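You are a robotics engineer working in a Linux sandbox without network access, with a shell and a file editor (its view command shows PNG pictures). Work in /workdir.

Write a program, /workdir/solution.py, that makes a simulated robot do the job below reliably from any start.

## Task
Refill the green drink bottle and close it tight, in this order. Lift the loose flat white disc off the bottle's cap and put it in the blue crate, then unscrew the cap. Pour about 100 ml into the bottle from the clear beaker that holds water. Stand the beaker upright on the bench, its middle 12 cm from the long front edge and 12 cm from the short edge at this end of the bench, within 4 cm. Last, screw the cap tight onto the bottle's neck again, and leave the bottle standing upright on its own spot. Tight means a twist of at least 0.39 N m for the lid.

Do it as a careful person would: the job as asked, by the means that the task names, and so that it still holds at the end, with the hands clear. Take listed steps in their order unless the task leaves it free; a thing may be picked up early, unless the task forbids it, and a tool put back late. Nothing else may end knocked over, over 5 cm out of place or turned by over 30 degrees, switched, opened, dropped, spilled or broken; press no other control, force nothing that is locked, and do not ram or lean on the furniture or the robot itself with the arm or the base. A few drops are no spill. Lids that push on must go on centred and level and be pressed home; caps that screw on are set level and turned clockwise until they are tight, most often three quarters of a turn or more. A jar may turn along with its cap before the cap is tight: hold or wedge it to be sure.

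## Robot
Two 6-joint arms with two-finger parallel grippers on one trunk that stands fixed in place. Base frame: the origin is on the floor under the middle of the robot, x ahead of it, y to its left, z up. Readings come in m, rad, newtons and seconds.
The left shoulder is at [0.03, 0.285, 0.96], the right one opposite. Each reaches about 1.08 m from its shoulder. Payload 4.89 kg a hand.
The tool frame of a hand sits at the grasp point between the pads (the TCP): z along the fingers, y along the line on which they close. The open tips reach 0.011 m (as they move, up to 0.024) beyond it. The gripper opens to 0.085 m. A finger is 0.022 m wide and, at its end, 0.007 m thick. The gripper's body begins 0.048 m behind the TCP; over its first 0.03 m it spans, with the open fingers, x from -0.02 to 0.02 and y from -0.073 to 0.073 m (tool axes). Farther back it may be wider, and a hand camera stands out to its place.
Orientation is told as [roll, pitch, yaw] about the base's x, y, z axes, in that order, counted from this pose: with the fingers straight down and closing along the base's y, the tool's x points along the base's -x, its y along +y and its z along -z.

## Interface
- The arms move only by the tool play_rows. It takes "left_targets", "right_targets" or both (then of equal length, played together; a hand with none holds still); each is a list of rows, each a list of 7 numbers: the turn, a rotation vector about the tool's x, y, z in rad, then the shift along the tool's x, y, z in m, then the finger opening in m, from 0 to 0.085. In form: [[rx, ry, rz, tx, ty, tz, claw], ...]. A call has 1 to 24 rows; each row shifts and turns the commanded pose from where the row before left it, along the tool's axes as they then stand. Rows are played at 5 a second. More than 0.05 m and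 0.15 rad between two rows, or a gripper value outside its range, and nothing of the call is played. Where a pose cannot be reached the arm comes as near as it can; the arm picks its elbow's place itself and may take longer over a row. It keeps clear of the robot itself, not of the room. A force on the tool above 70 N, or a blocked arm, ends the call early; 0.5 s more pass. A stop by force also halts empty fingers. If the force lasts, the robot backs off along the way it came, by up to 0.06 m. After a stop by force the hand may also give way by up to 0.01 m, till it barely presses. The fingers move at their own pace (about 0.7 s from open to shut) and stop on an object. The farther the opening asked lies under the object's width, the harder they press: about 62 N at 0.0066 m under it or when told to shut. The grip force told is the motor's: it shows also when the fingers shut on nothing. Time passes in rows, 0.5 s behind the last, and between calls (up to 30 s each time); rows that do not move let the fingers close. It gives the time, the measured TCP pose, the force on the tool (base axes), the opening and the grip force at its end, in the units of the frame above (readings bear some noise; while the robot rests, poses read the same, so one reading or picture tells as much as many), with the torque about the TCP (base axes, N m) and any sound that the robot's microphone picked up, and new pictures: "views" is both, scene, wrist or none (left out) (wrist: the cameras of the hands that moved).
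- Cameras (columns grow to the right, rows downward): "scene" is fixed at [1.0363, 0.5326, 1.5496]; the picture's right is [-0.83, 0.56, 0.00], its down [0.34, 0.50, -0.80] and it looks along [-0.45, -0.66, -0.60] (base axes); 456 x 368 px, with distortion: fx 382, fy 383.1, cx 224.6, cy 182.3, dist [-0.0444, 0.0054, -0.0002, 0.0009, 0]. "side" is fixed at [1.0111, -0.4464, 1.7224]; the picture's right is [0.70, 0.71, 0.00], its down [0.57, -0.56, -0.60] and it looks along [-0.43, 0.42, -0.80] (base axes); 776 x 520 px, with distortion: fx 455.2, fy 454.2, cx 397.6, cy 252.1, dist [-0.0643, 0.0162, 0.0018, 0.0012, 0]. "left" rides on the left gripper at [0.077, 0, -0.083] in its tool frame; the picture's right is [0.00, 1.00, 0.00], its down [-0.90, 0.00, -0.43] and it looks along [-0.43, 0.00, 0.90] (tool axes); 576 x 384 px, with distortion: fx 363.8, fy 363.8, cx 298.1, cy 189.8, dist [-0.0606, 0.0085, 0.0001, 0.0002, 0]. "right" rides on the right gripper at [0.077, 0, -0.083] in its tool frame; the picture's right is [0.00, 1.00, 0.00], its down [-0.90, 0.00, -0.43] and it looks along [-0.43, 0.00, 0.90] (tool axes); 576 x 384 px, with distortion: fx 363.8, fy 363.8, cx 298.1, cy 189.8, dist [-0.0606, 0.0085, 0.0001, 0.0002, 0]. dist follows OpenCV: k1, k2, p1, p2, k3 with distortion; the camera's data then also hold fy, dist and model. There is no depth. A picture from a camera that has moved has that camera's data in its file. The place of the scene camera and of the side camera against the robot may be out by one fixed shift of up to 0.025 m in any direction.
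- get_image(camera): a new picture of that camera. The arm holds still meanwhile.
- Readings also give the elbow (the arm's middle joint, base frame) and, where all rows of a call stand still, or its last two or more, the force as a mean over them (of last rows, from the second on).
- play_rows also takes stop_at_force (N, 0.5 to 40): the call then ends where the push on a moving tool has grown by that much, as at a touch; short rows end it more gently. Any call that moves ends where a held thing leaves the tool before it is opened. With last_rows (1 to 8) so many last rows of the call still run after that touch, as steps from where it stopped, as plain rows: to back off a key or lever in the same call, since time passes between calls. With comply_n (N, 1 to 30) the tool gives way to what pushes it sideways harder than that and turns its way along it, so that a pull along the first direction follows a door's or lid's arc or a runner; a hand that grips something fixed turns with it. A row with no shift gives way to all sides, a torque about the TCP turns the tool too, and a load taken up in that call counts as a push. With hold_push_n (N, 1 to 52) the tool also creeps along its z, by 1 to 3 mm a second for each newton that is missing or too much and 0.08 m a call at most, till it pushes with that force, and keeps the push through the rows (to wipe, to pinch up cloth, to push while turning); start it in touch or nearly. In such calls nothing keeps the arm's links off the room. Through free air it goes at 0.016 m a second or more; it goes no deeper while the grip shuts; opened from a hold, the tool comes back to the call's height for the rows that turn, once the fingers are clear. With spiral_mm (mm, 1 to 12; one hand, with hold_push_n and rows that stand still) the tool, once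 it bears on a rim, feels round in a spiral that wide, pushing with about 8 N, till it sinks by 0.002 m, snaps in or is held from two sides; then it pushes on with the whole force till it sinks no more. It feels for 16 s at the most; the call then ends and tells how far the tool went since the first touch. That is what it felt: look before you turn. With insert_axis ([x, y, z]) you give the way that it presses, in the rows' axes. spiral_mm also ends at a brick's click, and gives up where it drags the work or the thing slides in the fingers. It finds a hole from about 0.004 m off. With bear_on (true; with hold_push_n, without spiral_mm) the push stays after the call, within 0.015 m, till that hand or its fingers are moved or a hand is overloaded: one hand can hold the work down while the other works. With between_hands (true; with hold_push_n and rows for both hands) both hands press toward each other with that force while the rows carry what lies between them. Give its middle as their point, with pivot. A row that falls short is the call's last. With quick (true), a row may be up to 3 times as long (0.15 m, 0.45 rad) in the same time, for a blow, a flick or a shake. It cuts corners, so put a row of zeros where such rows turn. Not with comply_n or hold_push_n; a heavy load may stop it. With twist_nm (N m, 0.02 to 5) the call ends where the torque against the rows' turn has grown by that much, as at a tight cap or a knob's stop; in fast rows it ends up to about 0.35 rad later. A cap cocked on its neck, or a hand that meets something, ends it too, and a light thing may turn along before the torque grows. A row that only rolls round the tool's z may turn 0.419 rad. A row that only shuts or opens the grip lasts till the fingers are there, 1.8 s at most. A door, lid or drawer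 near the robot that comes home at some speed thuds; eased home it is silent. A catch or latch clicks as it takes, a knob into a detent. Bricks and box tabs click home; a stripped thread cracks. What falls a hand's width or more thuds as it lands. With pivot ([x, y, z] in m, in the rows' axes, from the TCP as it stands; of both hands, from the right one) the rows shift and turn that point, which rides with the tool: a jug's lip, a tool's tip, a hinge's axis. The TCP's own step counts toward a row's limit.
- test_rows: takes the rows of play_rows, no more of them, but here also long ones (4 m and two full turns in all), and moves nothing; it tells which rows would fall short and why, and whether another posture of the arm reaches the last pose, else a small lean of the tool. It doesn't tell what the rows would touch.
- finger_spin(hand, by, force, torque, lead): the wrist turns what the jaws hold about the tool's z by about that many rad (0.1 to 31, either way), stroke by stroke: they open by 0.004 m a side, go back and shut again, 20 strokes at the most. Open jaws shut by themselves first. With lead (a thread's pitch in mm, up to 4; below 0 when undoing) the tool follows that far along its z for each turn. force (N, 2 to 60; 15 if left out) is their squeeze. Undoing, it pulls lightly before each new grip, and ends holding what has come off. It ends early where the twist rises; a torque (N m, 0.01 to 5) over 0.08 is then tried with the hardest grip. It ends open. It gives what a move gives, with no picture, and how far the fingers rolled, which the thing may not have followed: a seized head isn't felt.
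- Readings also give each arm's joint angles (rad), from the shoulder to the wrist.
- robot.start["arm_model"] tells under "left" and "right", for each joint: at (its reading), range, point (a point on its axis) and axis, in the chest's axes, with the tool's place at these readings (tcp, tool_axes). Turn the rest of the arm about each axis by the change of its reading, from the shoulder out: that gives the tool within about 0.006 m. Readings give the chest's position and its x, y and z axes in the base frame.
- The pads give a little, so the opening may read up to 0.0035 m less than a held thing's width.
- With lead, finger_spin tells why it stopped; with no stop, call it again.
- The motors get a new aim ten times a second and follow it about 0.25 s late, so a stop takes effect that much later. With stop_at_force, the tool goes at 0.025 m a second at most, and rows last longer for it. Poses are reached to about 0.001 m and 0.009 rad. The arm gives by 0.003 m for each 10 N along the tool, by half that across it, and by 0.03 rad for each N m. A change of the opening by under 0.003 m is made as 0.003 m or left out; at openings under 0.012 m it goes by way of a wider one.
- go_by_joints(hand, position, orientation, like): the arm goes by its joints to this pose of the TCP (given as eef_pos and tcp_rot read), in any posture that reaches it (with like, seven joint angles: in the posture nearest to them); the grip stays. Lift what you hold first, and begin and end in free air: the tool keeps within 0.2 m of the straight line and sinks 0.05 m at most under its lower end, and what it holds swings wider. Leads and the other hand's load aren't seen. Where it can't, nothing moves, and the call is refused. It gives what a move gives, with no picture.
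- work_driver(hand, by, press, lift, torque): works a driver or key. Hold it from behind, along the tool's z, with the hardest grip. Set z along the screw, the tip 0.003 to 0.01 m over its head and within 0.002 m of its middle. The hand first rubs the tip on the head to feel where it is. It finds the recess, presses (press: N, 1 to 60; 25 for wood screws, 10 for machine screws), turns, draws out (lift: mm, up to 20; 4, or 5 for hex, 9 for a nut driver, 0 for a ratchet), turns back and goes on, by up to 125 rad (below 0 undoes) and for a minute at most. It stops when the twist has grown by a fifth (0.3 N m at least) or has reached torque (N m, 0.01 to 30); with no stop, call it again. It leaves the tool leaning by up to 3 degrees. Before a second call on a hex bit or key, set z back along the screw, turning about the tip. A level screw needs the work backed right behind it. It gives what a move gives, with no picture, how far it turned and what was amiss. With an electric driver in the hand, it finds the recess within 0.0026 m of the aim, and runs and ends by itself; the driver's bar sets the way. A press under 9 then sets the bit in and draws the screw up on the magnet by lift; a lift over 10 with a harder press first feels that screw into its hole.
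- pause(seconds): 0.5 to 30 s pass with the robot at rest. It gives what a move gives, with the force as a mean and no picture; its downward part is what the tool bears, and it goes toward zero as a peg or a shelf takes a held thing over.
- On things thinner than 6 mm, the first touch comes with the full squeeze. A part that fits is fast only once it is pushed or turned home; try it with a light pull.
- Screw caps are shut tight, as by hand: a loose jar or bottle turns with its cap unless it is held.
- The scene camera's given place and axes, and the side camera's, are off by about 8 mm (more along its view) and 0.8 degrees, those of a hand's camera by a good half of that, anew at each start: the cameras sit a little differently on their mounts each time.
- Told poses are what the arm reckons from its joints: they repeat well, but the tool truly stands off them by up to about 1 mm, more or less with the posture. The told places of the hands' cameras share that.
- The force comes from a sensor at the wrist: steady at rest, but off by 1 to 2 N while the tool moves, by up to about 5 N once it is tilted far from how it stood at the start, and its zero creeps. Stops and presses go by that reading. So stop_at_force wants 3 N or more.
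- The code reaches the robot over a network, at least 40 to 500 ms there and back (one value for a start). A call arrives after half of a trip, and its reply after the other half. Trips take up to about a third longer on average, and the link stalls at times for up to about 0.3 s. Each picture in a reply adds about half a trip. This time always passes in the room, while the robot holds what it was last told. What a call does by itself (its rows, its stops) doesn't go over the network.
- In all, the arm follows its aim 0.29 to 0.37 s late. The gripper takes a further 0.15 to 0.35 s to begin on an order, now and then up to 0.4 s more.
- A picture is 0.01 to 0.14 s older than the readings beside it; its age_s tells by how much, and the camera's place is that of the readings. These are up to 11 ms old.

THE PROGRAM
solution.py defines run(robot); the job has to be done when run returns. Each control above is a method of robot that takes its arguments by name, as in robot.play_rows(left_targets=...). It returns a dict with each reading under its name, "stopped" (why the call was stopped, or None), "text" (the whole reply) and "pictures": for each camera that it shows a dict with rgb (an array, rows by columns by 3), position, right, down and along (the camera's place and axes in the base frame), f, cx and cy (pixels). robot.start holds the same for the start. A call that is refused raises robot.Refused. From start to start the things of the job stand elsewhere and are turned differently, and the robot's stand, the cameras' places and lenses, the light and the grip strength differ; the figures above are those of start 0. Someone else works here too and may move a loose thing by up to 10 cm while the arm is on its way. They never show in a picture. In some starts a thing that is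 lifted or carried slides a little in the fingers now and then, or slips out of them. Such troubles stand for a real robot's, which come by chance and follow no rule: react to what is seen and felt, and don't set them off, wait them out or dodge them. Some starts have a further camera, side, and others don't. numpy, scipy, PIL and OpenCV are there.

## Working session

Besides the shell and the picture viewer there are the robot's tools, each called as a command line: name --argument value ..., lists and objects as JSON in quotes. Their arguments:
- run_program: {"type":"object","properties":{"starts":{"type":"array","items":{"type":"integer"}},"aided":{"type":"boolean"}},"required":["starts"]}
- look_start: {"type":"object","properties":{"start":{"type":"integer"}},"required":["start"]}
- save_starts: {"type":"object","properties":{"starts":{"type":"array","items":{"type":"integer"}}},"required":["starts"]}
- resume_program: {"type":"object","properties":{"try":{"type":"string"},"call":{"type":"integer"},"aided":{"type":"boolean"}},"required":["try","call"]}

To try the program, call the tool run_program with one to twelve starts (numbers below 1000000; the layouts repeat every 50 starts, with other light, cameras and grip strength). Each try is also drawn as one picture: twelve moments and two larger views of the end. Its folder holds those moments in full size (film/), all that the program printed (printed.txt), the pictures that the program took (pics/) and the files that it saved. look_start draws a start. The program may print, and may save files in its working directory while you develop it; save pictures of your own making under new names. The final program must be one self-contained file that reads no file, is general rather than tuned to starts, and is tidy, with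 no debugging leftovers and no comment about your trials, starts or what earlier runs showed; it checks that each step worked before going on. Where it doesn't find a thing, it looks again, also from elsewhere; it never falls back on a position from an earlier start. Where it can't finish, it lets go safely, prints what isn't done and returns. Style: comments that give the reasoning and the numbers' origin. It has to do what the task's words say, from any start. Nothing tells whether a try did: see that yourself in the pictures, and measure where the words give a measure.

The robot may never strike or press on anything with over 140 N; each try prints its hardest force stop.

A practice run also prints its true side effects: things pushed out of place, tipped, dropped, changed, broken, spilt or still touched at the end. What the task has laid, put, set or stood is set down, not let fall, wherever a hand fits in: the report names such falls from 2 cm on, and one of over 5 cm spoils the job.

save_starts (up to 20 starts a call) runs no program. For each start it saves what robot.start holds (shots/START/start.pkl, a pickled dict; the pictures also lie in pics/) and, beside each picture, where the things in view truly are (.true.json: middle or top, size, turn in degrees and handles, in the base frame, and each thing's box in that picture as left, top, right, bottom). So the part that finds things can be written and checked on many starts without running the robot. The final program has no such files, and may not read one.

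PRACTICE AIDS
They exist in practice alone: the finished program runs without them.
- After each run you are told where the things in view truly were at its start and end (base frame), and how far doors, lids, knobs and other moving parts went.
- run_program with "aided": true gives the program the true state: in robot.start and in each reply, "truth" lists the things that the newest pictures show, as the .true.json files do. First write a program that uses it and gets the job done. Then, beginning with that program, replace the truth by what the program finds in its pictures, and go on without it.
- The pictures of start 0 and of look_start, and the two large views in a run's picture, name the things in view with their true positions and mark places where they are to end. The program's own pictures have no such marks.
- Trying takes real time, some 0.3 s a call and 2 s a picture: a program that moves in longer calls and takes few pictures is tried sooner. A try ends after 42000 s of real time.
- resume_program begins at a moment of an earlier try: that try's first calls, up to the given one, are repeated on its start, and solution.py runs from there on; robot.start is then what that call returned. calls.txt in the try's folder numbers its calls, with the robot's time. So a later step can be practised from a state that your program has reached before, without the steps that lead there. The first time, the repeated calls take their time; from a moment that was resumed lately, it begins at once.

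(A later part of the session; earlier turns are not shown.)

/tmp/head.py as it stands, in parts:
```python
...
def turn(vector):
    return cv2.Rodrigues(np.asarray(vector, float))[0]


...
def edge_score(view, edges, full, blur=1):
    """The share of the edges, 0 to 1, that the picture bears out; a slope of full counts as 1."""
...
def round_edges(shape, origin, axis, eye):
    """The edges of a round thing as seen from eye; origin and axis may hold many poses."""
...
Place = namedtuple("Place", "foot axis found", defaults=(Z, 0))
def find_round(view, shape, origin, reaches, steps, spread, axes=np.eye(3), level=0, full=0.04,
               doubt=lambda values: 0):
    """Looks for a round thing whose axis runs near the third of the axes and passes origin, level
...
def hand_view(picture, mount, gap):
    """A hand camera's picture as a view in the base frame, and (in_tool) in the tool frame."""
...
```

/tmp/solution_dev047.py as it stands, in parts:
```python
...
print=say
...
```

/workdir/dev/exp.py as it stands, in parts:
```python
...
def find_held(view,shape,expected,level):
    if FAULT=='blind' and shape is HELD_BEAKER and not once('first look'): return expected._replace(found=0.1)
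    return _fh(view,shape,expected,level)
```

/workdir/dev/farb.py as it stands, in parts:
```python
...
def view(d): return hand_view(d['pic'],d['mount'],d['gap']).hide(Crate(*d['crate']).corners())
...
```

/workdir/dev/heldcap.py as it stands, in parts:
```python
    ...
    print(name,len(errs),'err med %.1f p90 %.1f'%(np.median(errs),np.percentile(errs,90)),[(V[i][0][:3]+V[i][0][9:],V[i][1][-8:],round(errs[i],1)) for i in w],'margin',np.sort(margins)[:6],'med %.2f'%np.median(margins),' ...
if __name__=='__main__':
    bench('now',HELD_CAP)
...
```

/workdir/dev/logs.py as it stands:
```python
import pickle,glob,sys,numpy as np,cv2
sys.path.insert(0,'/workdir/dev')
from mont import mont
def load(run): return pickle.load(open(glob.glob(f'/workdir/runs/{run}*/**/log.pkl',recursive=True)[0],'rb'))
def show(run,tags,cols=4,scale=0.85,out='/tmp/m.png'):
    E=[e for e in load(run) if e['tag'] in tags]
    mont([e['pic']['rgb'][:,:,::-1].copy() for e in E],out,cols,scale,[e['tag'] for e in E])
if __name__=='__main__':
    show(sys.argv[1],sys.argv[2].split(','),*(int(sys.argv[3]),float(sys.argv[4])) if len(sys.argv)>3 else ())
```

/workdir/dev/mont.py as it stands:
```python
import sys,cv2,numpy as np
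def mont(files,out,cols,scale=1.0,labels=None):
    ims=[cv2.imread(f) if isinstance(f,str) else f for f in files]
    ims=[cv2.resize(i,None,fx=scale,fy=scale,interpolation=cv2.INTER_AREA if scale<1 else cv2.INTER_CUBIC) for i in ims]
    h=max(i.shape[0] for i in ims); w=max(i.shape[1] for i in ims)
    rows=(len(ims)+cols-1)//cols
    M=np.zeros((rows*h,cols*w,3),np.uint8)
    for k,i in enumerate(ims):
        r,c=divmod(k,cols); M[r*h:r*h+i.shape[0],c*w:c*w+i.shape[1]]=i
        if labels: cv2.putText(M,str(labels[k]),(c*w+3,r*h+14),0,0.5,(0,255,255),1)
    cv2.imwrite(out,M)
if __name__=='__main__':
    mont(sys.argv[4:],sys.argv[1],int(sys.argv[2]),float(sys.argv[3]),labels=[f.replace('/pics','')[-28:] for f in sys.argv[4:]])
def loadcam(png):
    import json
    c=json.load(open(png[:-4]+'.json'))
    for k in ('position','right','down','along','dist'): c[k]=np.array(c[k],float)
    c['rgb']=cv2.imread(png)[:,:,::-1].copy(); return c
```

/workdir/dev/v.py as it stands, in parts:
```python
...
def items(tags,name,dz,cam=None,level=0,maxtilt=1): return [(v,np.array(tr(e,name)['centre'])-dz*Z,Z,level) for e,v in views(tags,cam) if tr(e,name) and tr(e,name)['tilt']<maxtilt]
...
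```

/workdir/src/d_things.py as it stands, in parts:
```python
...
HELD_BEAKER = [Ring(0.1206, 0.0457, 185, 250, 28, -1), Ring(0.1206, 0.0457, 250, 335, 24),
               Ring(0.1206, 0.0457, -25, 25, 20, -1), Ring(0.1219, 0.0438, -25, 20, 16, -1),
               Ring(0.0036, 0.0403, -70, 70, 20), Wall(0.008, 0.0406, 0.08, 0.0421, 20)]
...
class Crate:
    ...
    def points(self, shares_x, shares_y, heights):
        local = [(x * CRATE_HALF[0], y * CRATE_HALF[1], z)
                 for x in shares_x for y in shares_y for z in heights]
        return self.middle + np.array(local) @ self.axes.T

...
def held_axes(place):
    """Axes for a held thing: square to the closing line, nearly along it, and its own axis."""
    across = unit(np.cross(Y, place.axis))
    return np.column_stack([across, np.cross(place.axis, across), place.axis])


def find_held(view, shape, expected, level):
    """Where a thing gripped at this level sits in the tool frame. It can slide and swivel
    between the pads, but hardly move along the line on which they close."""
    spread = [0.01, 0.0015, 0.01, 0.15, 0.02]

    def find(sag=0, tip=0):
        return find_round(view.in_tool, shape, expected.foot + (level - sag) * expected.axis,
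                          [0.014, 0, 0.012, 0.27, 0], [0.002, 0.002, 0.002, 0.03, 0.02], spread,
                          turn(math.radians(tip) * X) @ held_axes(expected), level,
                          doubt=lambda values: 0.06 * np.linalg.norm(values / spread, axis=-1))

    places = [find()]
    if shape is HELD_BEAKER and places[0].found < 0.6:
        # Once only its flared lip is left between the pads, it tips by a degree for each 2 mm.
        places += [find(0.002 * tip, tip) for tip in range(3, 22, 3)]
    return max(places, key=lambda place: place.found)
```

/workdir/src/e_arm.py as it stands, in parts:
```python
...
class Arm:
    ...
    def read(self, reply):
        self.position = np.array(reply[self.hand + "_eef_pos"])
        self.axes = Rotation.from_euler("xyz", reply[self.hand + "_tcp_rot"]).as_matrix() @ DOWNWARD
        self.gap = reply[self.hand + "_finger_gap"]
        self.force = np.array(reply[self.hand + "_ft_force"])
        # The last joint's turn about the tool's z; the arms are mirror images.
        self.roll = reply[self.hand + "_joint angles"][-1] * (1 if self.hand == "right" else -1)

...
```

View /tmp/m.png

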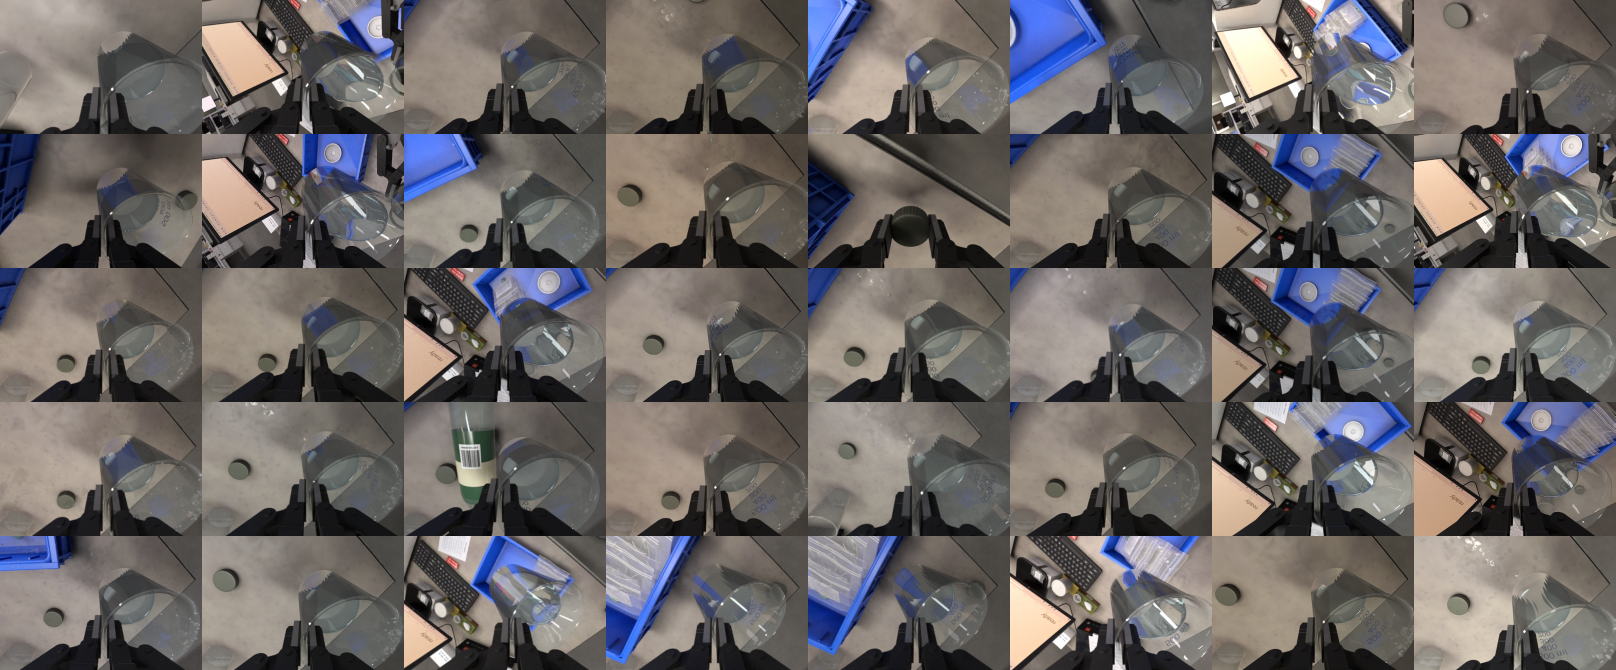

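```bash
cd /workdir && cat > dev/multi.py <<'EOF'
exec(open('/workdir/dev/v.py').read())
cv2.setNumThreads(1)
which,part=sys.argv[1],int(sys.argv[2])
D=pickle.load(open(f'/tmp/held_{which}.pkl','rb'))
OUT={}
for k,e in enumerate(D):
    if k%2!=part: continue
    v=hand_view(e['pic'],e['mount'],e['gap'])
    h=find_held(v,HELD_BEAKER,Place(*e['held']),0.11); OUT[k]=tuple(h)
    if h.found<0.7: print(k,e['run'],e['name'],(h.foot*1000).round(1),h.axis.round(3),'found %.2f'%h.found,flush=True)
pickle.dump(OUT,open(f'/tmp/base_{which}{part}.pkl','wb'))
EOF
(python3 dev/multi.py plain2 0 > /tmp/a.txt & python3 dev/multi.py plain2 1 > /tmp/p.txt; wait); cat /tmp/a.txt /tmp/p.txt | sort -n
```

```text
2 034_start140 138_left [  0.8  29.  118.6] [ 0.    0.1  -0.99] found 0.67
19 034_start146 119_left [ -3.5  29.8 118.4] [ 0.02  0.1  -0.99] found 0.69
54 035_start208 136_left [  0.   29.5 120. ] [ 0.01  0.1  -0.99] found 0.70
82 035_start241 102_left [ -9.   28.6 118.1] [ 0.06  0.11 -0.99] found 0.31
89 035_start241 199_left [  1.4   5.  126.2] [-0.01  0.32 -0.95] found 0.51
96 037_start300 101_left [ -9.   21.5 127.4] [ 0.01  0.17 -0.99] found 0.33
97 037_start300 105_left [ 10.1  -9.7 148.6] [-0.18  0.41 -0.89] found 0.34
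117 037_start307 101_left [  2.1  22.2 125. ] [-0.02  0.15 -0.99] found 0.29
163 037_start330 122_left [  0.8  29.4 118.3] [-0.01  0.09 -1.  ] found 0.69
177 038_start304 142_left [ -0.3  28.7 119.1] [ 0.    0.1  -0.99] found 0.69
187 038_start403 123_left [ -0.7  29.6 118.4] [ 0.01  0.1  -0.99] found 0.68
190 038_start403 166_left [  0.4  29.7 118.5] [-0.    0.1  -0.99] found 0.67
219 038_start411 141_left [ -0.4  29.1 119. ] [ 0.    0.1  -0.99] found 0.68
233 038_start414 128_left [ -3.3  29.5 119.2] [ 0.03  0.1  -0.99] found 0.69
246 038_start415 194_left [ -7.3  17.4 125.9] [ 0.05  0.21 -0.98] found 0.41
271 060_start521 146_left [  2.8  -0.9 142.9] [-0.02  0.34 -0.94] found 0.69
272 060_start521 148_left [  2.8  -0.8 143. ] [-0.02  0.34 -0.94] found 0.69
273 060_start521 150_left [  3.   -0.9 142.8] [-0.02  0.34 -0.94] found 0.69
274 060_start521 153_left [  2.7  -0.4 143. ] [-0.02  0.33 -0.94] found 0.67
275 060_start521 155_left [  3.1  -1.7 145.3] [-0.03  0.35 -0.94] found 0.64
277 060_start521 159_left [  2.7  -0.1 143.1] [-0.02  0.33 -0.94] found 0.66
278 060_start521 161_left [  2.7  -0.2 143. ] [-0.02  0.33 -0.94] found 0.66
294 060_start524 127_left [ -3.4  29.5 119.7] [ 0.02  0.1  -0.99] found 0.67
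339 060_start533 129_left [ -1.4  28.9 120. ] [ 0.01  0.1  -0.99] found 0.67
377 063_start609 124_left [ -2.9  30.5 113. ] [ 0.04  0.09 -0.99] found 0.58
401 063_start616 166_left [ -0.6  34.5 115.2] [-0.02  0.07 -1.  ] found 0.53
402 063_start616 169_left [ -0.6  34.2 115.5] [-0.02  0.07 -1.  ] found 0.56
403 063_start616 170_left [ -0.6  34.4 115.3] [-0.02  0.07 -1.  ] found 0.56
411 063_start635 129_left [ -3.1  29.5 119.8] [ 0.02  0.1  -0.99] found 0.64
```

```bash
cd /workdir && cat > dev/slices.py <<'EOF'
exec(open('/workdir/dev/v.py').read())
cv2.setNumThreads(1)
def slices(v,expected,sags,level=0.11):
    spread = [0.01, 0.0015, 0.01, 0.15, 0.02]; out=[]
    for sag in sags:
        tip=500*sag if sag>0 else 200*sag
        h=find_round(v.in_tool, HELD_BEAKER, expected.foot + (level - sag) * expected.axis,
                          [0.014, 0, 0, 0.27, 0], [0.002, 0.002, 0.001, 0.03, 0.02], spread,
                          turn(math.radians(tip) * X) @ held_axes(expected), level,
                          doubt=lambda values: 0.06 * np.linalg.norm(values / spread, axis=-1))
        E=round_edges(HELD_BEAKER,h.foot,h.axis,v.in_tool.position)
        out.append((h,float(edge_score(v.in_tool,E._replace(points=E.points[None],tangents=E.tangents[None]),0.04)[0])))
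    return out
if __name__=='__main__':
  for which,ks in (('plain2',[377,401,403,404,411]),('aided',[47,14])):
    D=pickle.load(open(f'/tmp/held_{which}.pkl','rb'))
    for k in ks:
        e=D[k]; v=hand_view(e['pic'],e['mount'],e['gap']); t=time.time(); S=slices(v,Place(*e['held']),np.arange(-0.016,0.0121,0.002))
        print(k,e['run'],e['name'],'%.1fs'%(time.time()-t))
        for h,s in S: print('   ',(h.foot*1000).round(1),h.axis.round(3),'found %.2f score %.2f'%(h.found,s),'' if e['true'] is None else (h.foot+0.061*h.axis-e['true'])*1000)
    del D
EOF
python3 dev/slices.py
```

```text
377 063_start609 124_left 7.3s
    [-21.6  34.6 103.5] [ 0.2   0.06 -0.98] found 0.57 score 0.37 
    [-21.5  34.5 103.2] [ 0.2   0.06 -0.98] found 0.57 score 0.37 
    [ 11.1  31.3 109.1] [-0.04  0.08 -1.  ] found 0.53 score 0.42 
    [  2.6  30.7 111.5] [ 0.01  0.08 -1.  ] found 0.52 score 0.46 
    [ -3.   30.5 113. ] [ 0.04  0.09 -0.99] found 0.57 score 0.47 
    [ -2.9  30.5 113. ] [ 0.04  0.09 -0.99] found 0.56 score 0.47 
    [-14.8  30.1 114. ] [ 0.12  0.1  -0.99] found 0.49 score 0.39 
    [  1.3  30.  118. ] [-0.01  0.09 -1.  ] found 0.72 score 0.44 
    [ -2.2  29.5 118.6] [ 0.02  0.11 -0.99] found 0.68 score 0.42 
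    [  0.6  29.1 121.4] [-0.01  0.11 -0.99] found 0.56 score 0.36 
    [-19.9  28.9 123.7] [ 0.13  0.12 -0.98] found 0.48 score 0.36 
    [ -1.9  23.3 125.1] [-0.    0.16 -0.99] found 0.39 score 0.16 
    [ -0.   19.4 126.2] [-0.02  0.19 -0.98] found 0.36 score 0.17 
    [  2.7  19.  127.4] [-0.05  0.19 -0.98] found 0.36 score 0.16 
    [ -3.8  16.4 131.4] [-0.02  0.21 -0.98] found 0.30 score 0.12 
401 063_start616 166_left 7.3s
    [ -0.7  35.  107.7] [ 0.01  0.05 -1.  ] found 0.72 score 0.72 
    [ -0.5  35.4 106.7] [ 0.    0.04 -1.  ] found 0.75 score 0.81 
    [ -0.8  35.1 106.8] [ 0.01  0.05 -1.  ] found 0.81 score 0.79 
    [ -0.6  34.9 110.3] [-0.    0.06 -1.  ] found 0.75 score 0.67 
    [ -0.7  34.8 112.1] [-0.01  0.06 -1.  ] found 0.70 score 0.63 
    [ -0.9  34.9 114.1] [-0.02  0.06 -1.  ] found 0.72 score 0.65 
    [ -0.9  34.9 114.2] [-0.02  0.06 -1.  ] found 0.71 score 0.64 
    [ -3.8  34.1 117.9] [-0.01  0.07 -1.  ] found 0.67 score 0.55 
    [  0.2  33.8 119.8] [-0.04  0.08 -1.  ] found 0.50 score 0.51 
    [  5.1  26.3 119.6] [-0.08  0.13 -0.99] found 0.40 score 0.36 
    [  6.9  24.  121. ] [-0.1   0.15 -0.98] found 0.38 score 0.35 
    [  7.8  23.2 122.5] [-0.11  0.16 -0.98] found 0.34 score 0.33 
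    [  8.7  19.6 124.9] [-0.13  0.18 -0.97] found 0.35 score 0.33 
    [  9.   19.  125.5] [-0.13  0.19 -0.97] found 0.39 score 0.33 
    [ 12.3  15.2 127.1] [-0.16  0.22 -0.96] found 0.34 score 0.34 
403 063_start616 170_left 7.0s
    [ -1.   35.1 105.6] [ 0.01  0.05 -1.  ] found 0.69 score 0.71 
    [ -0.4  35.2 106.7] [ 0.    0.04 -1.  ] found 0.82 score 0.82 
    [ -0.7  34.9 106.8] [ 0.01  0.05 -1.  ] found 0.81 score 0.79 
    [ -0.6  34.7 110.5] [-0.    0.06 -1.  ] found 0.75 score 0.69 
    [ -0.6  34.7 110.6] [-0.    0.06 -1.  ] found 0.76 score 0.69 
    [ -0.9  34.7 114.1] [-0.02  0.06 -1.  ] found 0.68 score 0.62 
    [ -0.9  34.7 114.1] [-0.02  0.06 -1.  ] found 0.67 score 0.63 
    [  0.2  33.7 119.5] [-0.04  0.08 -1.  ] found 0.54 score 0.55 
    [  0.2  33.6 119.6] [-0.04  0.08 -1.  ] found 0.54 score 0.54 
    [  4.8  26.6 119.6] [-0.08  0.13 -0.99] found 0.43 score 0.39 
    [  6.   26.  121.4] [-0.09  0.14 -0.99] found 0.40 score 0.39 
    [  6.7  25.1 124. ] [-0.1   0.15 -0.98] found 0.39 score 0.39 
    [  7.6  20.5 125.3] [-0.12  0.18 -0.98] found 0.42 score 0.36 
    [  9.7  18.1 125. ] [-0.13  0.19 -0.97] found 0.39 score 0.34 
    [ 10.5  17.  126.5] [-0.14  0.2  -0.97] found 0.36 score 0.33 
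404 063_start616 173_left 7.3s
    [ -0.9  35.  106.3] [ 0.01  0.05 -1.  ] found 0.68 score 0.78 
    [ -0.3  35.1 106.6] [ 0.    0.04 -1.  ] found 0.81 score 0.82 
    [ -0.7  34.8 106.8] [ 0.01  0.05 -1.  ] found 0.82 score 0.80 
    [ -0.5  34.6 110.2] [-0.    0.06 -1.  ] found 0.72 score 0.68 
    [ -0.6  34.6 110.4] [-0.    0.06 -1.  ] found 0.76 score 0.68 
    [ -0.8  34.6 113.8] [-0.02  0.06 -1.  ] found 0.68 score 0.63 
    [ -0.8  34.6 113.7] [-0.02  0.06 -1.  ] found 0.68 score 0.63 
    [  0.1  33.8 118.7] [-0.04  0.08 -1.  ] found 0.57 score 0.54 
    [  0.2  33.6 119.3] [-0.04  0.08 -1.  ] found 0.55 score 0.54 
    [  4.2  27.4 119.5] [-0.07  0.12 -0.99] found 0.43 score 0.39 
    [  6.5  24.8 121.1] [-0.09  0.14 -0.98] found 0.41 score 0.38 
    [  6.8  24.4 122.9] [-0.1   0.15 -0.98] found 0.41 score 0.38 
    [  9.1  18.9 124.7] [-0.13  0.19 -0.97] found 0.41 score 0.35 
    [  9.7  18.5 125.4] [-0.14  0.19 -0.97] found 0.40 score 0.35 
    [ 11.9  16.1 128. ] [-0.16  0.21 -0.96] found 0.39 score 0.34 
411 063_start635 129_left 7.1s
    [ -9.4  36.6 102.1] [ 0.13  0.03 -0.99] found 0.46 score 0.32 
    [ -7.8  31.4 107.4] [ 0.1   0.08 -0.99] found 0.41 score 0.33 
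    [ -4.5  31.1 108.4] [ 0.08  0.08 -0.99] found 0.43 score 0.37 
    [ -4.3  30.9 110. ] [ 0.07  0.08 -0.99] found 0.44 score 0.40 
    [ -7.3  31.3 110.1] [ 0.09  0.07 -0.99] found 0.51 score 0.41 
    [-26.1  31.9 112.3] [ 0.2   0.07 -0.98] found 0.44 score 0.37 
    [  1.1  29.4 118.1] [ 0.    0.1  -0.99] found 0.54 score 0.45 
    [  1.   29.5 119.2] [-0.01  0.09 -1.  ] found 0.56 score 0.45 
    [ -3.1  29.5 119.7] [ 0.02  0.1  -0.99] found 0.64 score 0.47 
    [ -6.9  29.5 120.5] [ 0.05  0.11 -0.99] found 0.51 score 0.42 
    [ -2.8  28.7 125. ] [ 0.01  0.11 -0.99] found 0.48 score 0.33 
    [  0.8  22.  126.5] [-0.03  0.17 -0.99] found 0.36 score 0.26 
    [  1.5  20.6 125.5] [-0.03  0.17 -0.98] found 0.39 score 0.26 
    [  1.4  20.8 125.7] [-0.03  0.17 -0.98] found 0.39 score 0.26 
    [  4.7  16.2 130.9] [-0.07  0.21 -0.97] found 0.30 score 0.18 
47 023_start20 pour/stroke 7.3s
    [ -7.3  35.4 101.9] [ 0.12  0.05 -0.99] found 0.36 score 0.43 [  0.06   3.24 -17.26]
    [ -7.9  36.1 104.3] [ 0.12  0.05 -0.99] found 0.43 score 0.40 [ -0.68   3.82 -14.94]
    [ -7.8  34.7 106.4] [ 0.11  0.06 -0.99] found 0.37 score 0.38 [ -0.78   3.37 -12.8 ]
    [ -6.1  30.9 107.8] [ 0.09  0.09 -0.99] found 0.47 score 0.38 [ -0.36   1.23 -11.34]
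    [ -5.9  31.  110.9] [ 0.07  0.08 -0.99] found 0.56 score 0.45 [-1.57  0.65 -8.51]
    [ -6.1  31.  112.6] [ 0.07  0.08 -0.99] found 0.58 score 0.43 [-2.01  0.82 -6.75]
    [ -6.2  30.7 114.1] [ 0.06  0.09 -0.99] found 0.57 score 0.41 [-2.29  0.87 -5.27]
    [  0.4  28.6 117.9] [ 0.01  0.1  -0.99] found 0.59 score 0.45 [ 0.77 -0.07 -1.49]
    [  0.3  29.  119.8] [-0.    0.1  -0.99] found 0.67 score 0.48 [0.3  0.24 0.41]
    [  0.1  28.8 120. ] [ 0.    0.11 -0.99] found 0.64 score 0.46 [0.36 0.44 0.63]
    [ -2.9  25.  122.4] [ 0.01  0.13 -0.99] found 0.47 score 0.39 [-2.15 -1.83  3.28]
    [ -2.3  23.8 124.8] [ 0.    0.15 -0.99] found 0.45 score 0.40 [-2.19 -2.23  5.77]
    [ -1.1  21.2 126.1] [-0.01  0.17 -0.99] found 0.54 score 0.41 [-1.93 -3.75  7.3 ]
    [  4.8  19.  128.2] [-0.06  0.19 -0.98] found 0.49 score 0.39 [ 1.28 -4.55  9.7 ]
    [  7.1  16.1 129.2] [-0.09  0.2  -0.97] found 0.47 score 0.46 [ 1.94 -6.62 11.02]
14 021_start7 pour 7.9s
    [ 5.1 36.7 95.5] [-0.06  0.06 -1.  ] found 0.54 score 0.43 [ -1.71   2.58 -11.98]
    [ 5.9 36.  97.2] [-0.07  0.07 -0.99] found 0.59 score 0.50 [ -1.76   2.63 -10.17]
    [  6.8  34.2 102.2] [-0.05  0.05 -1.  ] found 0.71 score 0.47 [ 0.39 -0.16 -5.31]
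    [  6.8  34.2 102. ] [-0.05  0.05 -1.  ] found 0.72 score 0.47 [ 0.42 -0.14 -5.46]
    [  9.   31.7 104. ] [-0.07  0.07 -0.99] found 0.63 score 0.50 [ 1.14 -1.23 -3.25]
    [  8.6  32.1 106.3] [-0.07  0.07 -0.99] found 0.66 score 0.53 [ 1.05 -1.19 -1.08]
    [  8.3  32.5 108.2] [-0.07  0.07 -0.99] found 0.64 score 0.55 [ 0.54 -0.65  0.92]
    [  8.1  32.8 108.4] [-0.07  0.07 -0.99] found 0.66 score 0.55 [ 0.41 -0.45  1.12]
    [  8.3  32.4 110. ] [-0.08  0.08 -0.99] found 0.64 score 0.54 [ 0.08 -0.27  2.79]
    [  5.5  30.9 113. ] [-0.08  0.09 -0.99] found 0.54 score 0.39 [-2.51 -1.27  5.81]
    [  9.1  26.9 114.2] [-0.11  0.12 -0.99] found 0.52 score 0.27 [-0.81 -3.49  7.34]
    [ -0.   24.3 118.8] [-0.07  0.14 -0.99] found 0.38 score 0.30 [-7.75 -4.53 11.96]
    [ -0.5  24.5 118.8] [-0.06  0.15 -0.99] found 0.42 score 0.31 [-7.8  -3.84 11.97]
    [ 15.7  20.1 119. ] [-0.18  0.17 -0.97] found 0.43 score 0.31 [ 1.5  -6.65 13.31]
    [ 16.3  19.6 119.2] [-0.18  0.18 -0.97] found 0.45 score 0.31 [ 1.81 -6.86 13.65]
```

```bash
cd /workdir && cat > dev/slices_all.py <<'EOF'
__name__='x'
exec(open('/workdir/dev/slices.py').read())
part=int(sys.argv[1]); OUT=[]
def score(v,h):
    E=round_edges(HELD_BEAKER,h.foot,h.axis,v.in_tool.position)
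    return float(edge_score(v.in_tool,E._replace(points=E.points[None],tangents=E.tangents[None]),0.04)[0])
for which in ('aided','plain2'):
    D=pickle.load(open(f'/tmp/held_{which}.pkl','rb'))
    if which=='aided': B={k:o[2] for k,o in enumerate(pickle.load(open('/tmp/base_aided.pkl','rb')))}
    else: B={**pickle.load(open('/tmp/base_plain20.pkl','rb')),**pickle.load(open('/tmp/base_plain21.pkl','rb'))}
    ks=[k for k in sorted(B) if 0.52<B[k][2]<0.8]
    D={k:D[k] for k in ks[part::2]}
    for k,e in D.items():
        v=hand_view(e['pic'],e['mount'],e['gap']); h=Place(*B[k])
        S=slices(v,Place(*e['held']),np.arange(-0.015,0.0121,0.003))
        OUT.append(dict(which=which,k=k,run=e['run'],name=e['name'],true=e['true'],held=e['held'],S=[(tuple(h),score(v,h))]+[(tuple(a),s) for a,s in S]))
    del D
pickle.dump(OUT,open(f'/tmp/slices{part}.pkl','wb')); print(len(OUT))
EOF
(python3 dev/slices_all.py 0 & python3 dev/slices_all.py 1; wait)
```

```text
Still running in the background as job /tmp/bash_jobs.1000/1fd39e4e7916 (pid 19017).
```

```bash
J=/tmp/bash_jobs.1000/1fd39e4e7916; ls $J; cat $J/stdout $J/stderr; cat $J/rc 2>/dev/null; ps aux | grep slices | head; ls -la /tmp/slices*.pkl; cd /workdir; cmp solution.py dev/solution_063.py && echo same
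```

```text
pid
rc
stderr
stdout
waiter
146
145
0
agent    19168  0.0  0.0   4320  2640 ?        S    05:58   0:00 grep slices
-rw-r--r-- 1 agent agent 253086 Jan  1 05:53 /tmp/slices0.pkl
-rw-r--r-- 1 agent agent 251801 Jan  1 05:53 /tmp/slices1.pkl
same
```

```bash
cd /workdir && cat > dev/slices_eval.py <<'EOF'
import pickle,numpy as np
np.set_printoptions(precision=1,suppress=True,linewidth=200)
O=sum([pickle.load(open(f'/tmp/slices{p}.pkl','rb')) for p in (0,1)],[])
# truth for plain runs: the median of the run's confident fits
B={**pickle.load(open('/tmp/base_plain20.pkl','rb')),**pickle.load(open('/tmp/base_plain21.pkl','rb'))}
C={'base':lambda i,h,s:-i,'found':lambda i,h,s:h[2],'found+score':lambda i,h,s:h[2]+s,'found+.5score':lambda i,h,s:h[2]+.5*s,'found+bonus.03':lambda i,h,s:h[2]+.03*(i==0),'found+bonus.06':lambda i,h,s:h[2]+.06*(i==0)}
for name,c in C.items():
    E=[];ch=[]
    for o in O:
        i=max(range(len(o['S'])),key=lambda i:c(i,*o['S'][i])); h=o['S'][i][0]; b=o['S'][0][0]
        if o['true'] is not None and o['run']!='062_start37': E.append((np.linalg.norm(h[0]+.061*h[1]-o['true'])*1000,o['run'],o['name'][-12:]))
        elif o['true'] is None and np.linalg.norm(h[0]+.061*h[1]-b[0]-.061*b[1])>.002: ch.append(f"{o['run'][9:]}:{o['name'][:3]} {b[0][2]*1000:.0f}>{h[0][2]*1000:.0f}({b[2]:.2f}>{h[2]:.2f})")
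    E.sort(reverse=True); e=np.array([x[0] for x in E])
    print(name,len(e),'med %.2f p95 %.2f'%(np.median(e),np.percentile(e,95)),[(round(float(a),1),b[4:]) for a,b,c in E[:6]]); print('    changed:',' | '.join(ch))
EOF
python3 dev/slices_eval.py
```

```text
base 116 med 0.66 p95 1.83 [(6.8, 'start20'), (2.3, 'start31'), (2.2, 'start43'), (2.0, 'start32'), (1.9, 'start34'), (1.9, 'start31')]
    changed: 
found 116 med 0.71 p95 3.53 [(6.3, 'start35'), (5.3, 'start7'), (4.9, 'start31'), (4.6, 'start34'), (3.9, 'start27'), (3.6, 'start31')]
    changed: 140:123 119>122(0.77>0.81) | 140:138 119>115(0.67>0.75) | 140:153 119>122(0.79>0.80) | 241:129 118>121(0.76>0.76) | 334:125 119>118(0.75>0.89) | 304:135 119>122(0.77>0.78) | 403:123 118>115(0.68>0.71) | 406:146 112>114(0.73>0.86) | 411:134 119>122(0.78>0.81) | 411:155 119>122(0.79>0.79) | 411:170 119>122(0.79>0.81) | 414:128 119>119(0.69>0.78) | 524:127 120>119(0.67>0.73) | 525:157 118>122(0.77>0.78) | 616:166 115>107(0.53>0.81) | 616:170 115>107(0.56>0.81) | 641:162 119>122(0.77>0.80) | 645:122 120>124(0.72>0.74) | 645:133 119>123(0.76>0.80) | 645:156 119>123(0.77>0.78) | 645:161 119>123(0.77>0.78) | 140:130 119>122(0.80>0.81) | 140:152 119>122(0.78>0.83) | 140:156 119>122(0.76>0.80) | 236:146 118>122(0.79>0.79) | 304:135 120>123(0.76>0.78) | 304:142 119>116(0.69>0.70) | 411:141 119>110(0.68>0.70) | 411:158 119>122(0.78>0.87) | 609:124 113>118(0.58>0.70) | 616:169 116>107(0.56>0.81) | 616:173 113>107(0.71>0.83) | 641:138 119>121(0.77>0.81) | 641:165 119>122(0.77>0.80) | 645:130 119>122(0.75>0.76) | 645:142 119>122(0.75>0.79) | 645:157 119>123(0.77>0.78)
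found+score 116 med 0.64 p95 1.48 [(4.2, 'start35'), (2.3, 'start31'), (2.2, 'start43'), (2.0, 'start34'), (1.8, 'start11'), (1.7, 'start43')]
    changed: 334:125 119>118(0.75>0.89) | 406:146 112>114(0.73>0.86) | 414:128 119>119(0.69>0.78) | 524:127 120>119(0.67>0.73) | 616:166 115>107(0.53>0.81) | 616:170 115>107(0.56>0.81) | 140:152 119>122(0.78>0.83) | 403:151 117>119(0.72>0.69) | 411:158 119>122(0.78>0.87) | 520:140 118>119(0.79>0.79) | 609:124 113>118(0.58>0.70) | 616:169 116>107(0.56>0.81) | 616:173 113>107(0.71>0.83) | 645:142 119>122(0.75>0.79)
found+.5score 116 med 0.63 p95 1.86 [(5.3, 'start7'), (3.6, 'start31'), (2.9, 'start35'), (2.3, 'start39'), (2.2, 'start43'), (2.0, 'start34')]
    changed: 140:123 119>122(0.77>0.81) | 334:125 119>118(0.75>0.89) | 403:123 118>115(0.68>0.71) | 406:146 112>114(0.73>0.86) | 414:128 119>119(0.69>0.78) | 524:127 120>119(0.67>0.73) | 616:166 115>107(0.53>0.81) | 616:170 115>107(0.56>0.81) | 140:152 119>122(0.78>0.83) | 140:156 119>122(0.76>0.80) | 411:158 119>122(0.78>0.87) | 520:140 118>119(0.79>0.79) | 609:124 113>118(0.58>0.70) | 616:169 116>107(0.56>0.81) | 616:173 113>107(0.71>0.83) | 645:142 119>122(0.75>0.79)
found+bonus.03 116 med 0.63 p95 2.04 [(5.3, 'start7'), (4.6, 'start34'), (3.6, 'start31'), (2.9, 'start35'), (2.3, 'start39'), (2.2, 'start43')]
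    changed: 140:123 119>122(0.77>0.81) | 140:138 119>115(0.67>0.75) | 334:125 119>118(0.75>0.89) | 403:123 118>115(0.68>0.71) | 406:146 112>114(0.73>0.86) | 411:134 119>122(0.78>0.81) | 414:128 119>119(0.69>0.78) | 524:127 120>119(0.67>0.73) | 616:166 115>107(0.53>0.81) | 616:170 115>107(0.56>0.81) | 645:133 119>123(0.76>0.80) | 140:152 119>122(0.78>0.83) | 140:156 119>122(0.76>0.80) | 411:158 119>122(0.78>0.87) | 609:124 113>118(0.58>0.70) | 616:169 116>107(0.56>0.81) | 616:173 113>107(0.71>0.83) | 641:138 119>121(0.77>0.81) | 645:142 119>122(0.75>0.79)
found+bonus.06 116 med 0.62 p95 1.39 [(2.3, 'start31'), (2.2, 'start43'), (1.9, 'start34'), (1.8, 'start11'), (1.7, 'start43'), (1.4, 'start34')]
    changed: 140:138 119>115(0.67>0.75) | 334:125 119>118(0.75>0.89) | 406:146 112>114(0.73>0.86) | 414:128 119>119(0.69>0.78) | 524:127 120>119(0.67>0.73) | 616:166 115>107(0.53>0.81) | 616:170 115>107(0.56>0.81) | 411:158 119>122(0.78>0.87) | 609:124 113>118(0.58>0.70) | 616:169 116>107(0.56>0.81) | 616:173 113>107(0.71>0.83)
```

```bash
cd /workdir && python3 - <<'EOF'
import pickle,numpy as np
O=sum([pickle.load(open(f'/tmp/slices{p}.pkl','rb')) for p in (0,1)],[])
def dist(h,o): return np.linalg.norm(h[0]+.11*h[1]-o['held'][0]-.11*o['held'][1])
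C={}
for ws in (0,0.5,1,1.5):
  for b in (0,0.06,0.08,0.1):
    C[f'score {ws} bonus {b}']=lambda i,h,s,o,ws=ws,b=b:h[2]+ws*s+b*(i==0)
for ws in (0,1):
  for d in (6,12,20): C[f'score {ws} doubt {d}']=lambda i,h,s,o,ws=ws,d=d:h[2]+ws*s-d*dist(h,o)
for name,c in C.items():
    E=[];ch=[]
    for o in O:
        i=max(range(len(o['S'])),key=lambda i:c(i,*o['S'][i],o)); h=o['S'][i][0]; b=o['S'][0][0]
        if o['true'] is not None and o['run']!='062_start37': E.append(np.linalg.norm(h[0]+.061*h[1]-o['true'])*1000)
        elif o['true'] is None and abs(h[0][2]-b[0][2])>.002: ch.append(f"{o['run'][9:]}:{o['name'][:3]} {b[0][2]*1000:.0f}>{h[0][2]*1000:.0f}")
    E.sort(reverse=True)
    print(f'{name:22s}','med %.2f p95 %.2f'%(np.median(E),np.percentile(E,95)),np.round(E[:3],1),len(ch),' | '.join(sorted(ch))[:230])
EOF
```

```text
score 0 bonus 0        med 0.71 p95 3.53 [6.3 5.3 4.9] 33 140:123 119>122 | 140:130 119>122 | 140:138 119>115 | 140:152 119>122 | 140:153 119>122 | 140:156 119>122 | 236:146 118>122 | 241:129 118>121 | 304:135 119>122 | 304:135 120>123 | 304:142 119>116 | 403:123 118>115 | 411:134 119>12
score 0 bonus 0.06     med 0.62 p95 1.39 [2.3 2.2 1.9] 7 140:138 119>115 | 411:158 119>122 | 609:124 113>118 | 616:166 115>107 | 616:169 116>107 | 616:170 115>107 | 616:173 113>107
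score 0 bonus 0.08     med 0.63 p95 1.65 [2.3 2.2 1.9] 7 140:138 119>115 | 411:158 119>122 | 609:124 113>118 | 616:166 115>107 | 616:169 116>107 | 616:170 115>107 | 616:173 113>107
score 0 bonus 0.1      med 0.64 p95 1.75 [2.3 2.2 2. ] 5 609:124 113>118 | 616:166 115>107 | 616:169 116>107 | 616:170 115>107 | 616:173 113>107
score 0.5 bonus 0      med 0.63 p95 1.86 [5.3 3.6 2.9] 11 140:123 119>122 | 140:152 119>122 | 140:156 119>122 | 403:123 118>115 | 411:158 119>122 | 609:124 113>118 | 616:166 115>107 | 616:169 116>107 | 616:170 115>107 | 616:173 113>107 | 645:142 119>122
score 0.5 bonus 0.06   med 0.62 p95 1.39 [2.3 2.2 1.9] 6 411:158 119>122 | 609:124 113>118 | 616:166 115>107 | 616:169 116>107 | 616:170 115>107 | 616:173 113>107
score 0.5 bonus 0.08   med 0.64 p95 1.75 [2.3 2.2 2. ] 5 609:124 113>118 | 616:166 115>107 | 616:169 116>107 | 616:170 115>107 | 616:173 113>107
score 0.5 bonus 0.1    med 0.64 p95 1.79 [2.3 2.2 2. ] 4 616:166 115>107 | 616:169 116>107 | 616:170 115>107 | 616:173 113>107
score 1 bonus 0        med 0.64 p95 1.48 [4.2 2.3 2.2] 9 140:152 119>122 | 403:151 117>119 | 411:158 119>122 | 609:124 113>118 | 616:166 115>107 | 616:169 116>107 | 616:170 115>107 | 616:173 113>107 | 645:142 119>122
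score 1 bonus 0.06     med 0.63 p95 1.52 [2.3 2.2 2. ] 5 609:124 113>118 | 616:166 115>107 | 616:169 116>107 | 616:170 115>107 | 616:173 113>107
score 1 bonus 0.08     med 0.64 p95 1.79 [2.3 2.2 2. ] 4 616:166 115>107 | 616:169 116>107 | 616:170 115>107 | 616:173 113>107
score 1 bonus 0.1      med 0.64 p95 1.79 [2.3 2.2 2. ] 4 616:166 115>107 | 616:169 116>107 | 616:170 115>107 | 616:173 113>107
score 1.5 bonus 0      med 0.64 p95 1.61 [4.2 2.3 2.2] 7 403:151 117>119 | 411:158 119>122 | 609:124 113>118 | 616:166 115>107 | 616:169 116>107 | 616:170 115>107 | 616:173 113>107
score 1.5 bonus 0.06   med 0.63 p95 1.74 [2.3 2.2 2. ] 4 616:166 115>107 | 616:169 116>107 | 616:170 115>107 | 616:173 113>107
score 1.5 bonus 0.08   med 0.64 p95 1.79 [2.3 2.2 2. ] 4 616:166 115>107 | 616:169 116>107 | 616:170 115>107 | 616:173 113>107
score 1.5 bonus 0.1    med 0.64 p95 1.83 [6.8 2.3 2.2] 4 616:166 115>107 | 616:169 116>107 | 616:170 115>107 | 616:173 113>107
score 0 doubt 6        med 0.68 p95 3.53 [6.3 6.  5.3] 23 140:123 119>122 | 140:130 119>122 | 140:138 119>115 | 140:152 119>122 | 140:153 119>122 | 140:156 119>122 | 241:129 118>121 | 304:135 120>123 | 403:123 118>115 | 411:134 119>122 | 411:158 119>122 | 411:170 119>122 | 525:157 118>12
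score 0 doubt 12       med 0.67 p95 3.23 [6.3 6.  5.9] 25 140:123 119>122 | 140:130 119>122 | 140:138 119>115 | 140:152 119>122 | 140:156 119>122 | 403:151 117>119 | 411:134 119>122 | 411:158 119>122 | 411:170 119>122 | 521:143 143>108 | 521:153 143>119 | 521:155 145>123 | 521:159 143>11
score 0 doubt 20       med 0.66 p95 2.82 [6.3 6.  5.7] 41 140:123 119>122 | 140:152 119>122 | 140:156 119>122 | 300:164 110>116 | 403:151 117>119 | 411:158 119>122 | 521:133 143>121 | 521:135 142>122 | 521:138 143>118 | 521:141 143>107 | 521:143 143>108 | 521:146 143>122 | 521:148 143>12
score 1 doubt 6        med 0.64 p95 1.48 [4.2 2.3 2.2] 8 140:152 119>122 | 403:151 117>119 | 411:158 119>122 | 609:124 113>118 | 616:166 115>107 | 616:169 116>107 | 616:170 115>107 | 616:173 113>107
score 1 doubt 12       med 0.63 p95 1.39 [2.3 2.2 2. ] 7 403:151 117>119 | 411:158 119>122 | 609:124 113>118 | 616:166 115>107 | 616:169 116>107 | 616:170 115>107 | 616:173 113>107
score 1 doubt 20       med 0.63 p95 1.39 [2.3 2.2 2. ] 10 403:151 117>119 | 411:158 119>122 | 521:153 143>119 | 521:155 145>119 | 521:161 143>116 | 609:124 113>118 | 616:166 115>107 | 616:169 116>107 | 616:170 115>107 | 616:173 113>107
```

```bash
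cd /workdir && python3 - <<'EOF'
p='src/d_things.py'; s=open(p).read()
old=s[s.index('    def find(sag=0, tip=0):'):s.index('    return max(places, key=lambda place: place.found)\n')+len('    return max(places, key=lambda place: place.found)\n')]
new='''    def find(sag=0, reach=0):
        # The beaker's flared lip tips it by a degree for each 2 mm that it sinks, or 5 mm it rises.
        tip = math.radians(sag / (0.002 if sag > 0 else 0.005))
        return find_round(view.in_tool, shape, expected.foot + (level - sag) * expected.axis,
                          [0.014, 0, reach, 0.27, 0], [0.002, 0.002, 0.002, 0.03, 0.02], spread,
                          turn(tip * X) @ held_axes(expected), level,
                          doubt=lambda values: 0.06 * np.linalg.norm(values / spread, axis=-1))

    place = find(reach=0.012)
    if shape is HELD_BEAKER and place.found < 0.75:
        # The lip's close edges can feign a depth 3 mm or more off, so each depth is tried by
        # itself. The best of so many tries wins by chance too, unless it leads by a wide margin.
        best = max(map(find, np.arange(-0.015, 0.043, 0.003)), key=lambda place: place.found)
        if best.found > place.found + 0.09:
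            return best
    return place
'''
open(p,'w').write(s.replace(old,new))
EOF
sed -n '/^def find_held/,$p' src/d_things.py
cat > dev/multi2.py <<'EOF'
exec(open('/workdir/dev/v.py').read())
cv2.setNumThreads(1)
part=int(sys.argv[1])
for which in ('aided','plain2'):
    D=pickle.load(open(f'/tmp/held_{which}.pkl','rb'))
    if which=='aided': B={k:o[2] for k,o in enumerate(pickle.load(open('/tmp/base_aided.pkl','rb')))}
    else: B={**pickle.load(open('/tmp/base_plain20.pkl','rb')),**pickle.load(open('/tmp/base_plain21.pkl','rb'))}
    ks=[k for k in sorted(B) if 0.52<B[k][2]<0.75 or B[k][0][2]>0.135 and B[k][2]>0.52]
    D={k:D[k] for k in ks[part::2]}
    for k,e in D.items():
        v=hand_view(e['pic'],e['mount'],e['gap']); b=Place(*B[k]); t=time.time()
        h=find_held(v,HELD_BEAKER,Place(*e['held']),0.11); t=time.time()-t
        err=None if e['true'] is None else (h.foot+0.061*h.axis-e['true'])*1000
        if np.linalg.norm(h.foot-b.foot)>0.001 or b.foot[2]>0.135 or (err is not None and np.linalg.norm(err)>2.5):
            print(which,k,e['run'],e['name'][-14:],(b.foot*1000).round(1),'%.2f'%b.found,'->',(h.foot*1000).round(1),'%.2f'%h.found,err,'%.1fs'%t,flush=True)
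    print(which,len(D),'checked'); del D
EOF
(timeout 570 python3 dev/multi2.py 0 > /tmp/a.txt & timeout 570 python3 dev/multi2.py 1 > /tmp/p.txt; wait); cat /tmp/a.txt /tmp/p.txt | sort -k1,1 -k2n
```

```text
def find_held(view, shape, expected, level):
    """Where a thing gripped at this level sits in the tool frame. It can slide and swivel
    between the pads, but hardly move along the line on which they close."""
    spread = [0.01, 0.0015, 0.01, 0.15, 0.02]

    def find(sag=0, reach=0):
        # The beaker's flared lip tips it by a degree for each 2 mm that it sinks, or 5 mm it rises.
        tip = math.radians(sag / (0.002 if sag > 0 else 0.005))
        return find_round(view.in_tool, shape, expected.foot + (level - sag) * expected.axis,
                          [0.014, 0, reach, 0.27, 0], [0.002, 0.002, 0.002, 0.03, 0.02], spread,
                          turn(tip * X) @ held_axes(expected), level,
                          doubt=lambda values: 0.06 * np.linalg.norm(values / spread, axis=-1))

    place = find(reach=0.012)
    if shape is HELD_BEAKER and place.found < 0.75:
        # The lip's close edges can feign a depth 3 mm or more off, so each depth is tried by
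        # itself. The best of so many tries wins by chance too, unless it leads by a wide margin.
        best = max(map(find, np.arange(-0.015, 0.043, 0.003)), key=lambda place: place.found)
        if best.found > place.found + 0.09:
            return best
    return place
aided 19 checked
aided 20 checked
aided 47 023_start20 pour/stroke [ -0.2  29.  126. ] 0.55 -> [  0.4  29.1 119.8] 0.69 [0.31 0.25 0.42] 9.2s
aided 249 036_start46 k_beaker/gauge [ -3.7  29.3 118.5] 0.73 -> [ -0.9  29.7 117.9] 0.83 [ 0.38 -0.32  0.39] 9.1s
aided 372 062_start37 k_beaker/gauge [  0.   28.5 138. ] 0.84 -> [  0.   28.5 138. ] 0.84 [-0.06 -0.46  0.3 ] 0.5s
aided 373 062_start37 hold_over_goal [ -4.7  11.6 147.1] 0.79 -> [ -5.4  13.  148.4] 0.80 [-2.68  5.44  7.18] 8.1s
aided 374 062_start37 hold_over_goal [ -3.5   8.8 145.1] 0.81 -> [ -3.5   8.8 145.1] 0.81 [-1.76  2.91  4.16] 0.6s
aided 375 062_start37 hold_over_goal [ -3.7   9.  145.4] 0.87 -> [ -3.7   9.  145.4] 0.87 [-1.87  2.94  4.08] 0.5s
plain2 29 checked
plain2 30 checked
plain2 208 038_start406 146_left [ -6.9  27.6 112.1] 0.73 -> [ -8.1  30.5 113.9] 0.86 None 7.7s
plain2 266 060_start521 133_left [  3.   -2.  142.5] 0.71 -> [  3.   -2.  142.5] 0.71 None 8.5s
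plain2 267 060_start521 135_left [  2.9  -1.6 142.4] 0.71 -> [  2.9  -1.6 142.4] 0.71 None 8.5s
plain2 268 060_start521 138_left [  3.1  -1.8 142.6] 0.77 -> [  3.1  -1.8 142.6] 0.77 None 8.8s
plain2 269 060_start521 141_left [  2.9  -1.4 142.9] 0.72 -> [  2.9  -1.5 142.8] 0.72 None 8.2s
plain2 270 060_start521 143_left [  2.8  -1.2 142.9] 0.72 -> [  2.8  -1.2 142.9] 0.72 None 8.8s
plain2 271 060_start521 146_left [  2.8  -0.9 142.9] 0.69 -> [  3.1  -1.2 142.5] 0.73 None 7.9s
plain2 272 060_start521 148_left [  2.8  -0.8 143. ] 0.69 -> [  2.9  -1.  142.7] 0.71 None 8.7s
plain2 273 060_start521 150_left [  3.   -0.9 142.8] 0.69 -> [  3.   -0.9 142.8] 0.70 None 7.9s
plain2 274 060_start521 153_left [  2.7  -0.4 143. ] 0.67 -> [  3.1  -0.8 142.7] 0.69 None 8.5s
plain2 275 060_start521 155_left [  3.1  -1.7 145.3] 0.64 -> [  3.1  -1.  143. ] 0.72 None 8.0s
plain2 276 060_start521 157_left [  3.   -0.7 142.7] 0.73 -> [  3.   -0.7 142.7] 0.74 None 8.1s
plain2 277 060_start521 159_left [  2.7  -0.1 143.1] 0.66 -> [  3.1  -0.7 142.6] 0.69 None 7.8s
plain2 278 060_start521 161_left [  2.7  -0.2 143. ] 0.66 -> [  3.1  -0.5 142.7] 0.67 None 8.2s
plain2 279 060_start521 168_left [  2.6   1.  142.5] 0.78 -> [  2.6   1.  142.5] 0.78 None 6.5s
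plain2 280 060_start521 170_left [  2.6   0.7 142.5] 0.74 -> [  2.5   0.9 142.6] 0.76 None 7.8s
plain2 281 060_start521 172_left [  2.6   0.5 142.5] 0.76 -> [  2.6   0.5 142.5] 0.76 None 7.5s
plain2 282 060_start521 174_left [  2.5   0.4 142.6] 0.76 -> [  2.5   0.4 142.6] 0.74 None 7.7s
plain2 283 060_start521 176_left [  2.6   0.2 142.5] 0.75 -> [  2.7   0.2 142.5] 0.75 None 8.0s
plain2 284 060_start521 179_left [  2.6   0.  142.6] 0.76 -> [  2.6   0.  142.6] 0.76 None 6.6s
plain2 285 060_start521 181_left [  2.5  -0.1 142.6] 0.73 -> [  2.5  -0.1 142.6] 0.73 None 7.9s
plain2 286 060_start521 183_left [  2.6  -0.1 142.6] 0.74 -> [  2.6  -0.2 142.5] 0.72 None 7.5s
plain2 287 060_start521 185_left [  2.6  -0.2 142.6] 0.78 -> [  2.6  -0.2 142.6] 0.77 None 8.0s
plain2 288 060_start521 187_left [  2.6  -0.4 142.6] 0.76 -> [  2.6  -0.4 142.6] 0.76 None 7.9s
plain2 289 060_start521 189_left [  2.7  -0.5 142.5] 0.74 -> [  2.7  -0.5 142.4] 0.74 None 7.9s
plain2 290 060_start521 191_left [  2.6  -0.5 142.5] 0.74 -> [  2.6  -0.5 142.5] 0.74 None 8.0s
plain2 291 060_start521 194_left [  2.5  -0.5 142.6] 0.76 -> [  2.6  -0.6 142.5] 0.76 None 8.0s
plain2 292 060_start521 196_left [  2.7  -0.6 142.5] 0.74 -> [  2.7  -0.6 142.5] 0.74 None 8.0s
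plain2 293 060_start521 198_left [  2.6  -0.6 142.6] 0.74 -> [  2.6  -0.7 142.5] 0.74 None 7.8s
plain2 294 060_start524 127_left [ -3.4  29.5 119.7] 0.67 -> [ -0.2  29.1 118.8] 0.77 None 8.0s
plain2 377 063_start609 124_left [ -2.9  30.5 113. ] 0.58 -> [  1.1  29.6 118.2] 0.78 None 8.1s
plain2 401 063_start616 166_left [ -0.6  34.5 115.2] 0.53 -> [ -0.8  35.1 106.8] 0.81 None 8.3s
plain2 402 063_start616 169_left [ -0.6  34.2 115.5] 0.56 -> [ -0.8  35.  106.8] 0.79 None 8.0s
plain2 403 063_start616 170_left [ -0.6  34.4 115.3] 0.56 -> [ -0.7  34.9 106.8] 0.81 None 8.1s
plain2 404 063_start616 173_left [ -0.7  34.5 112.6] 0.71 -> [ -0.7  34.8 106.8] 0.81 None 7.8s
```

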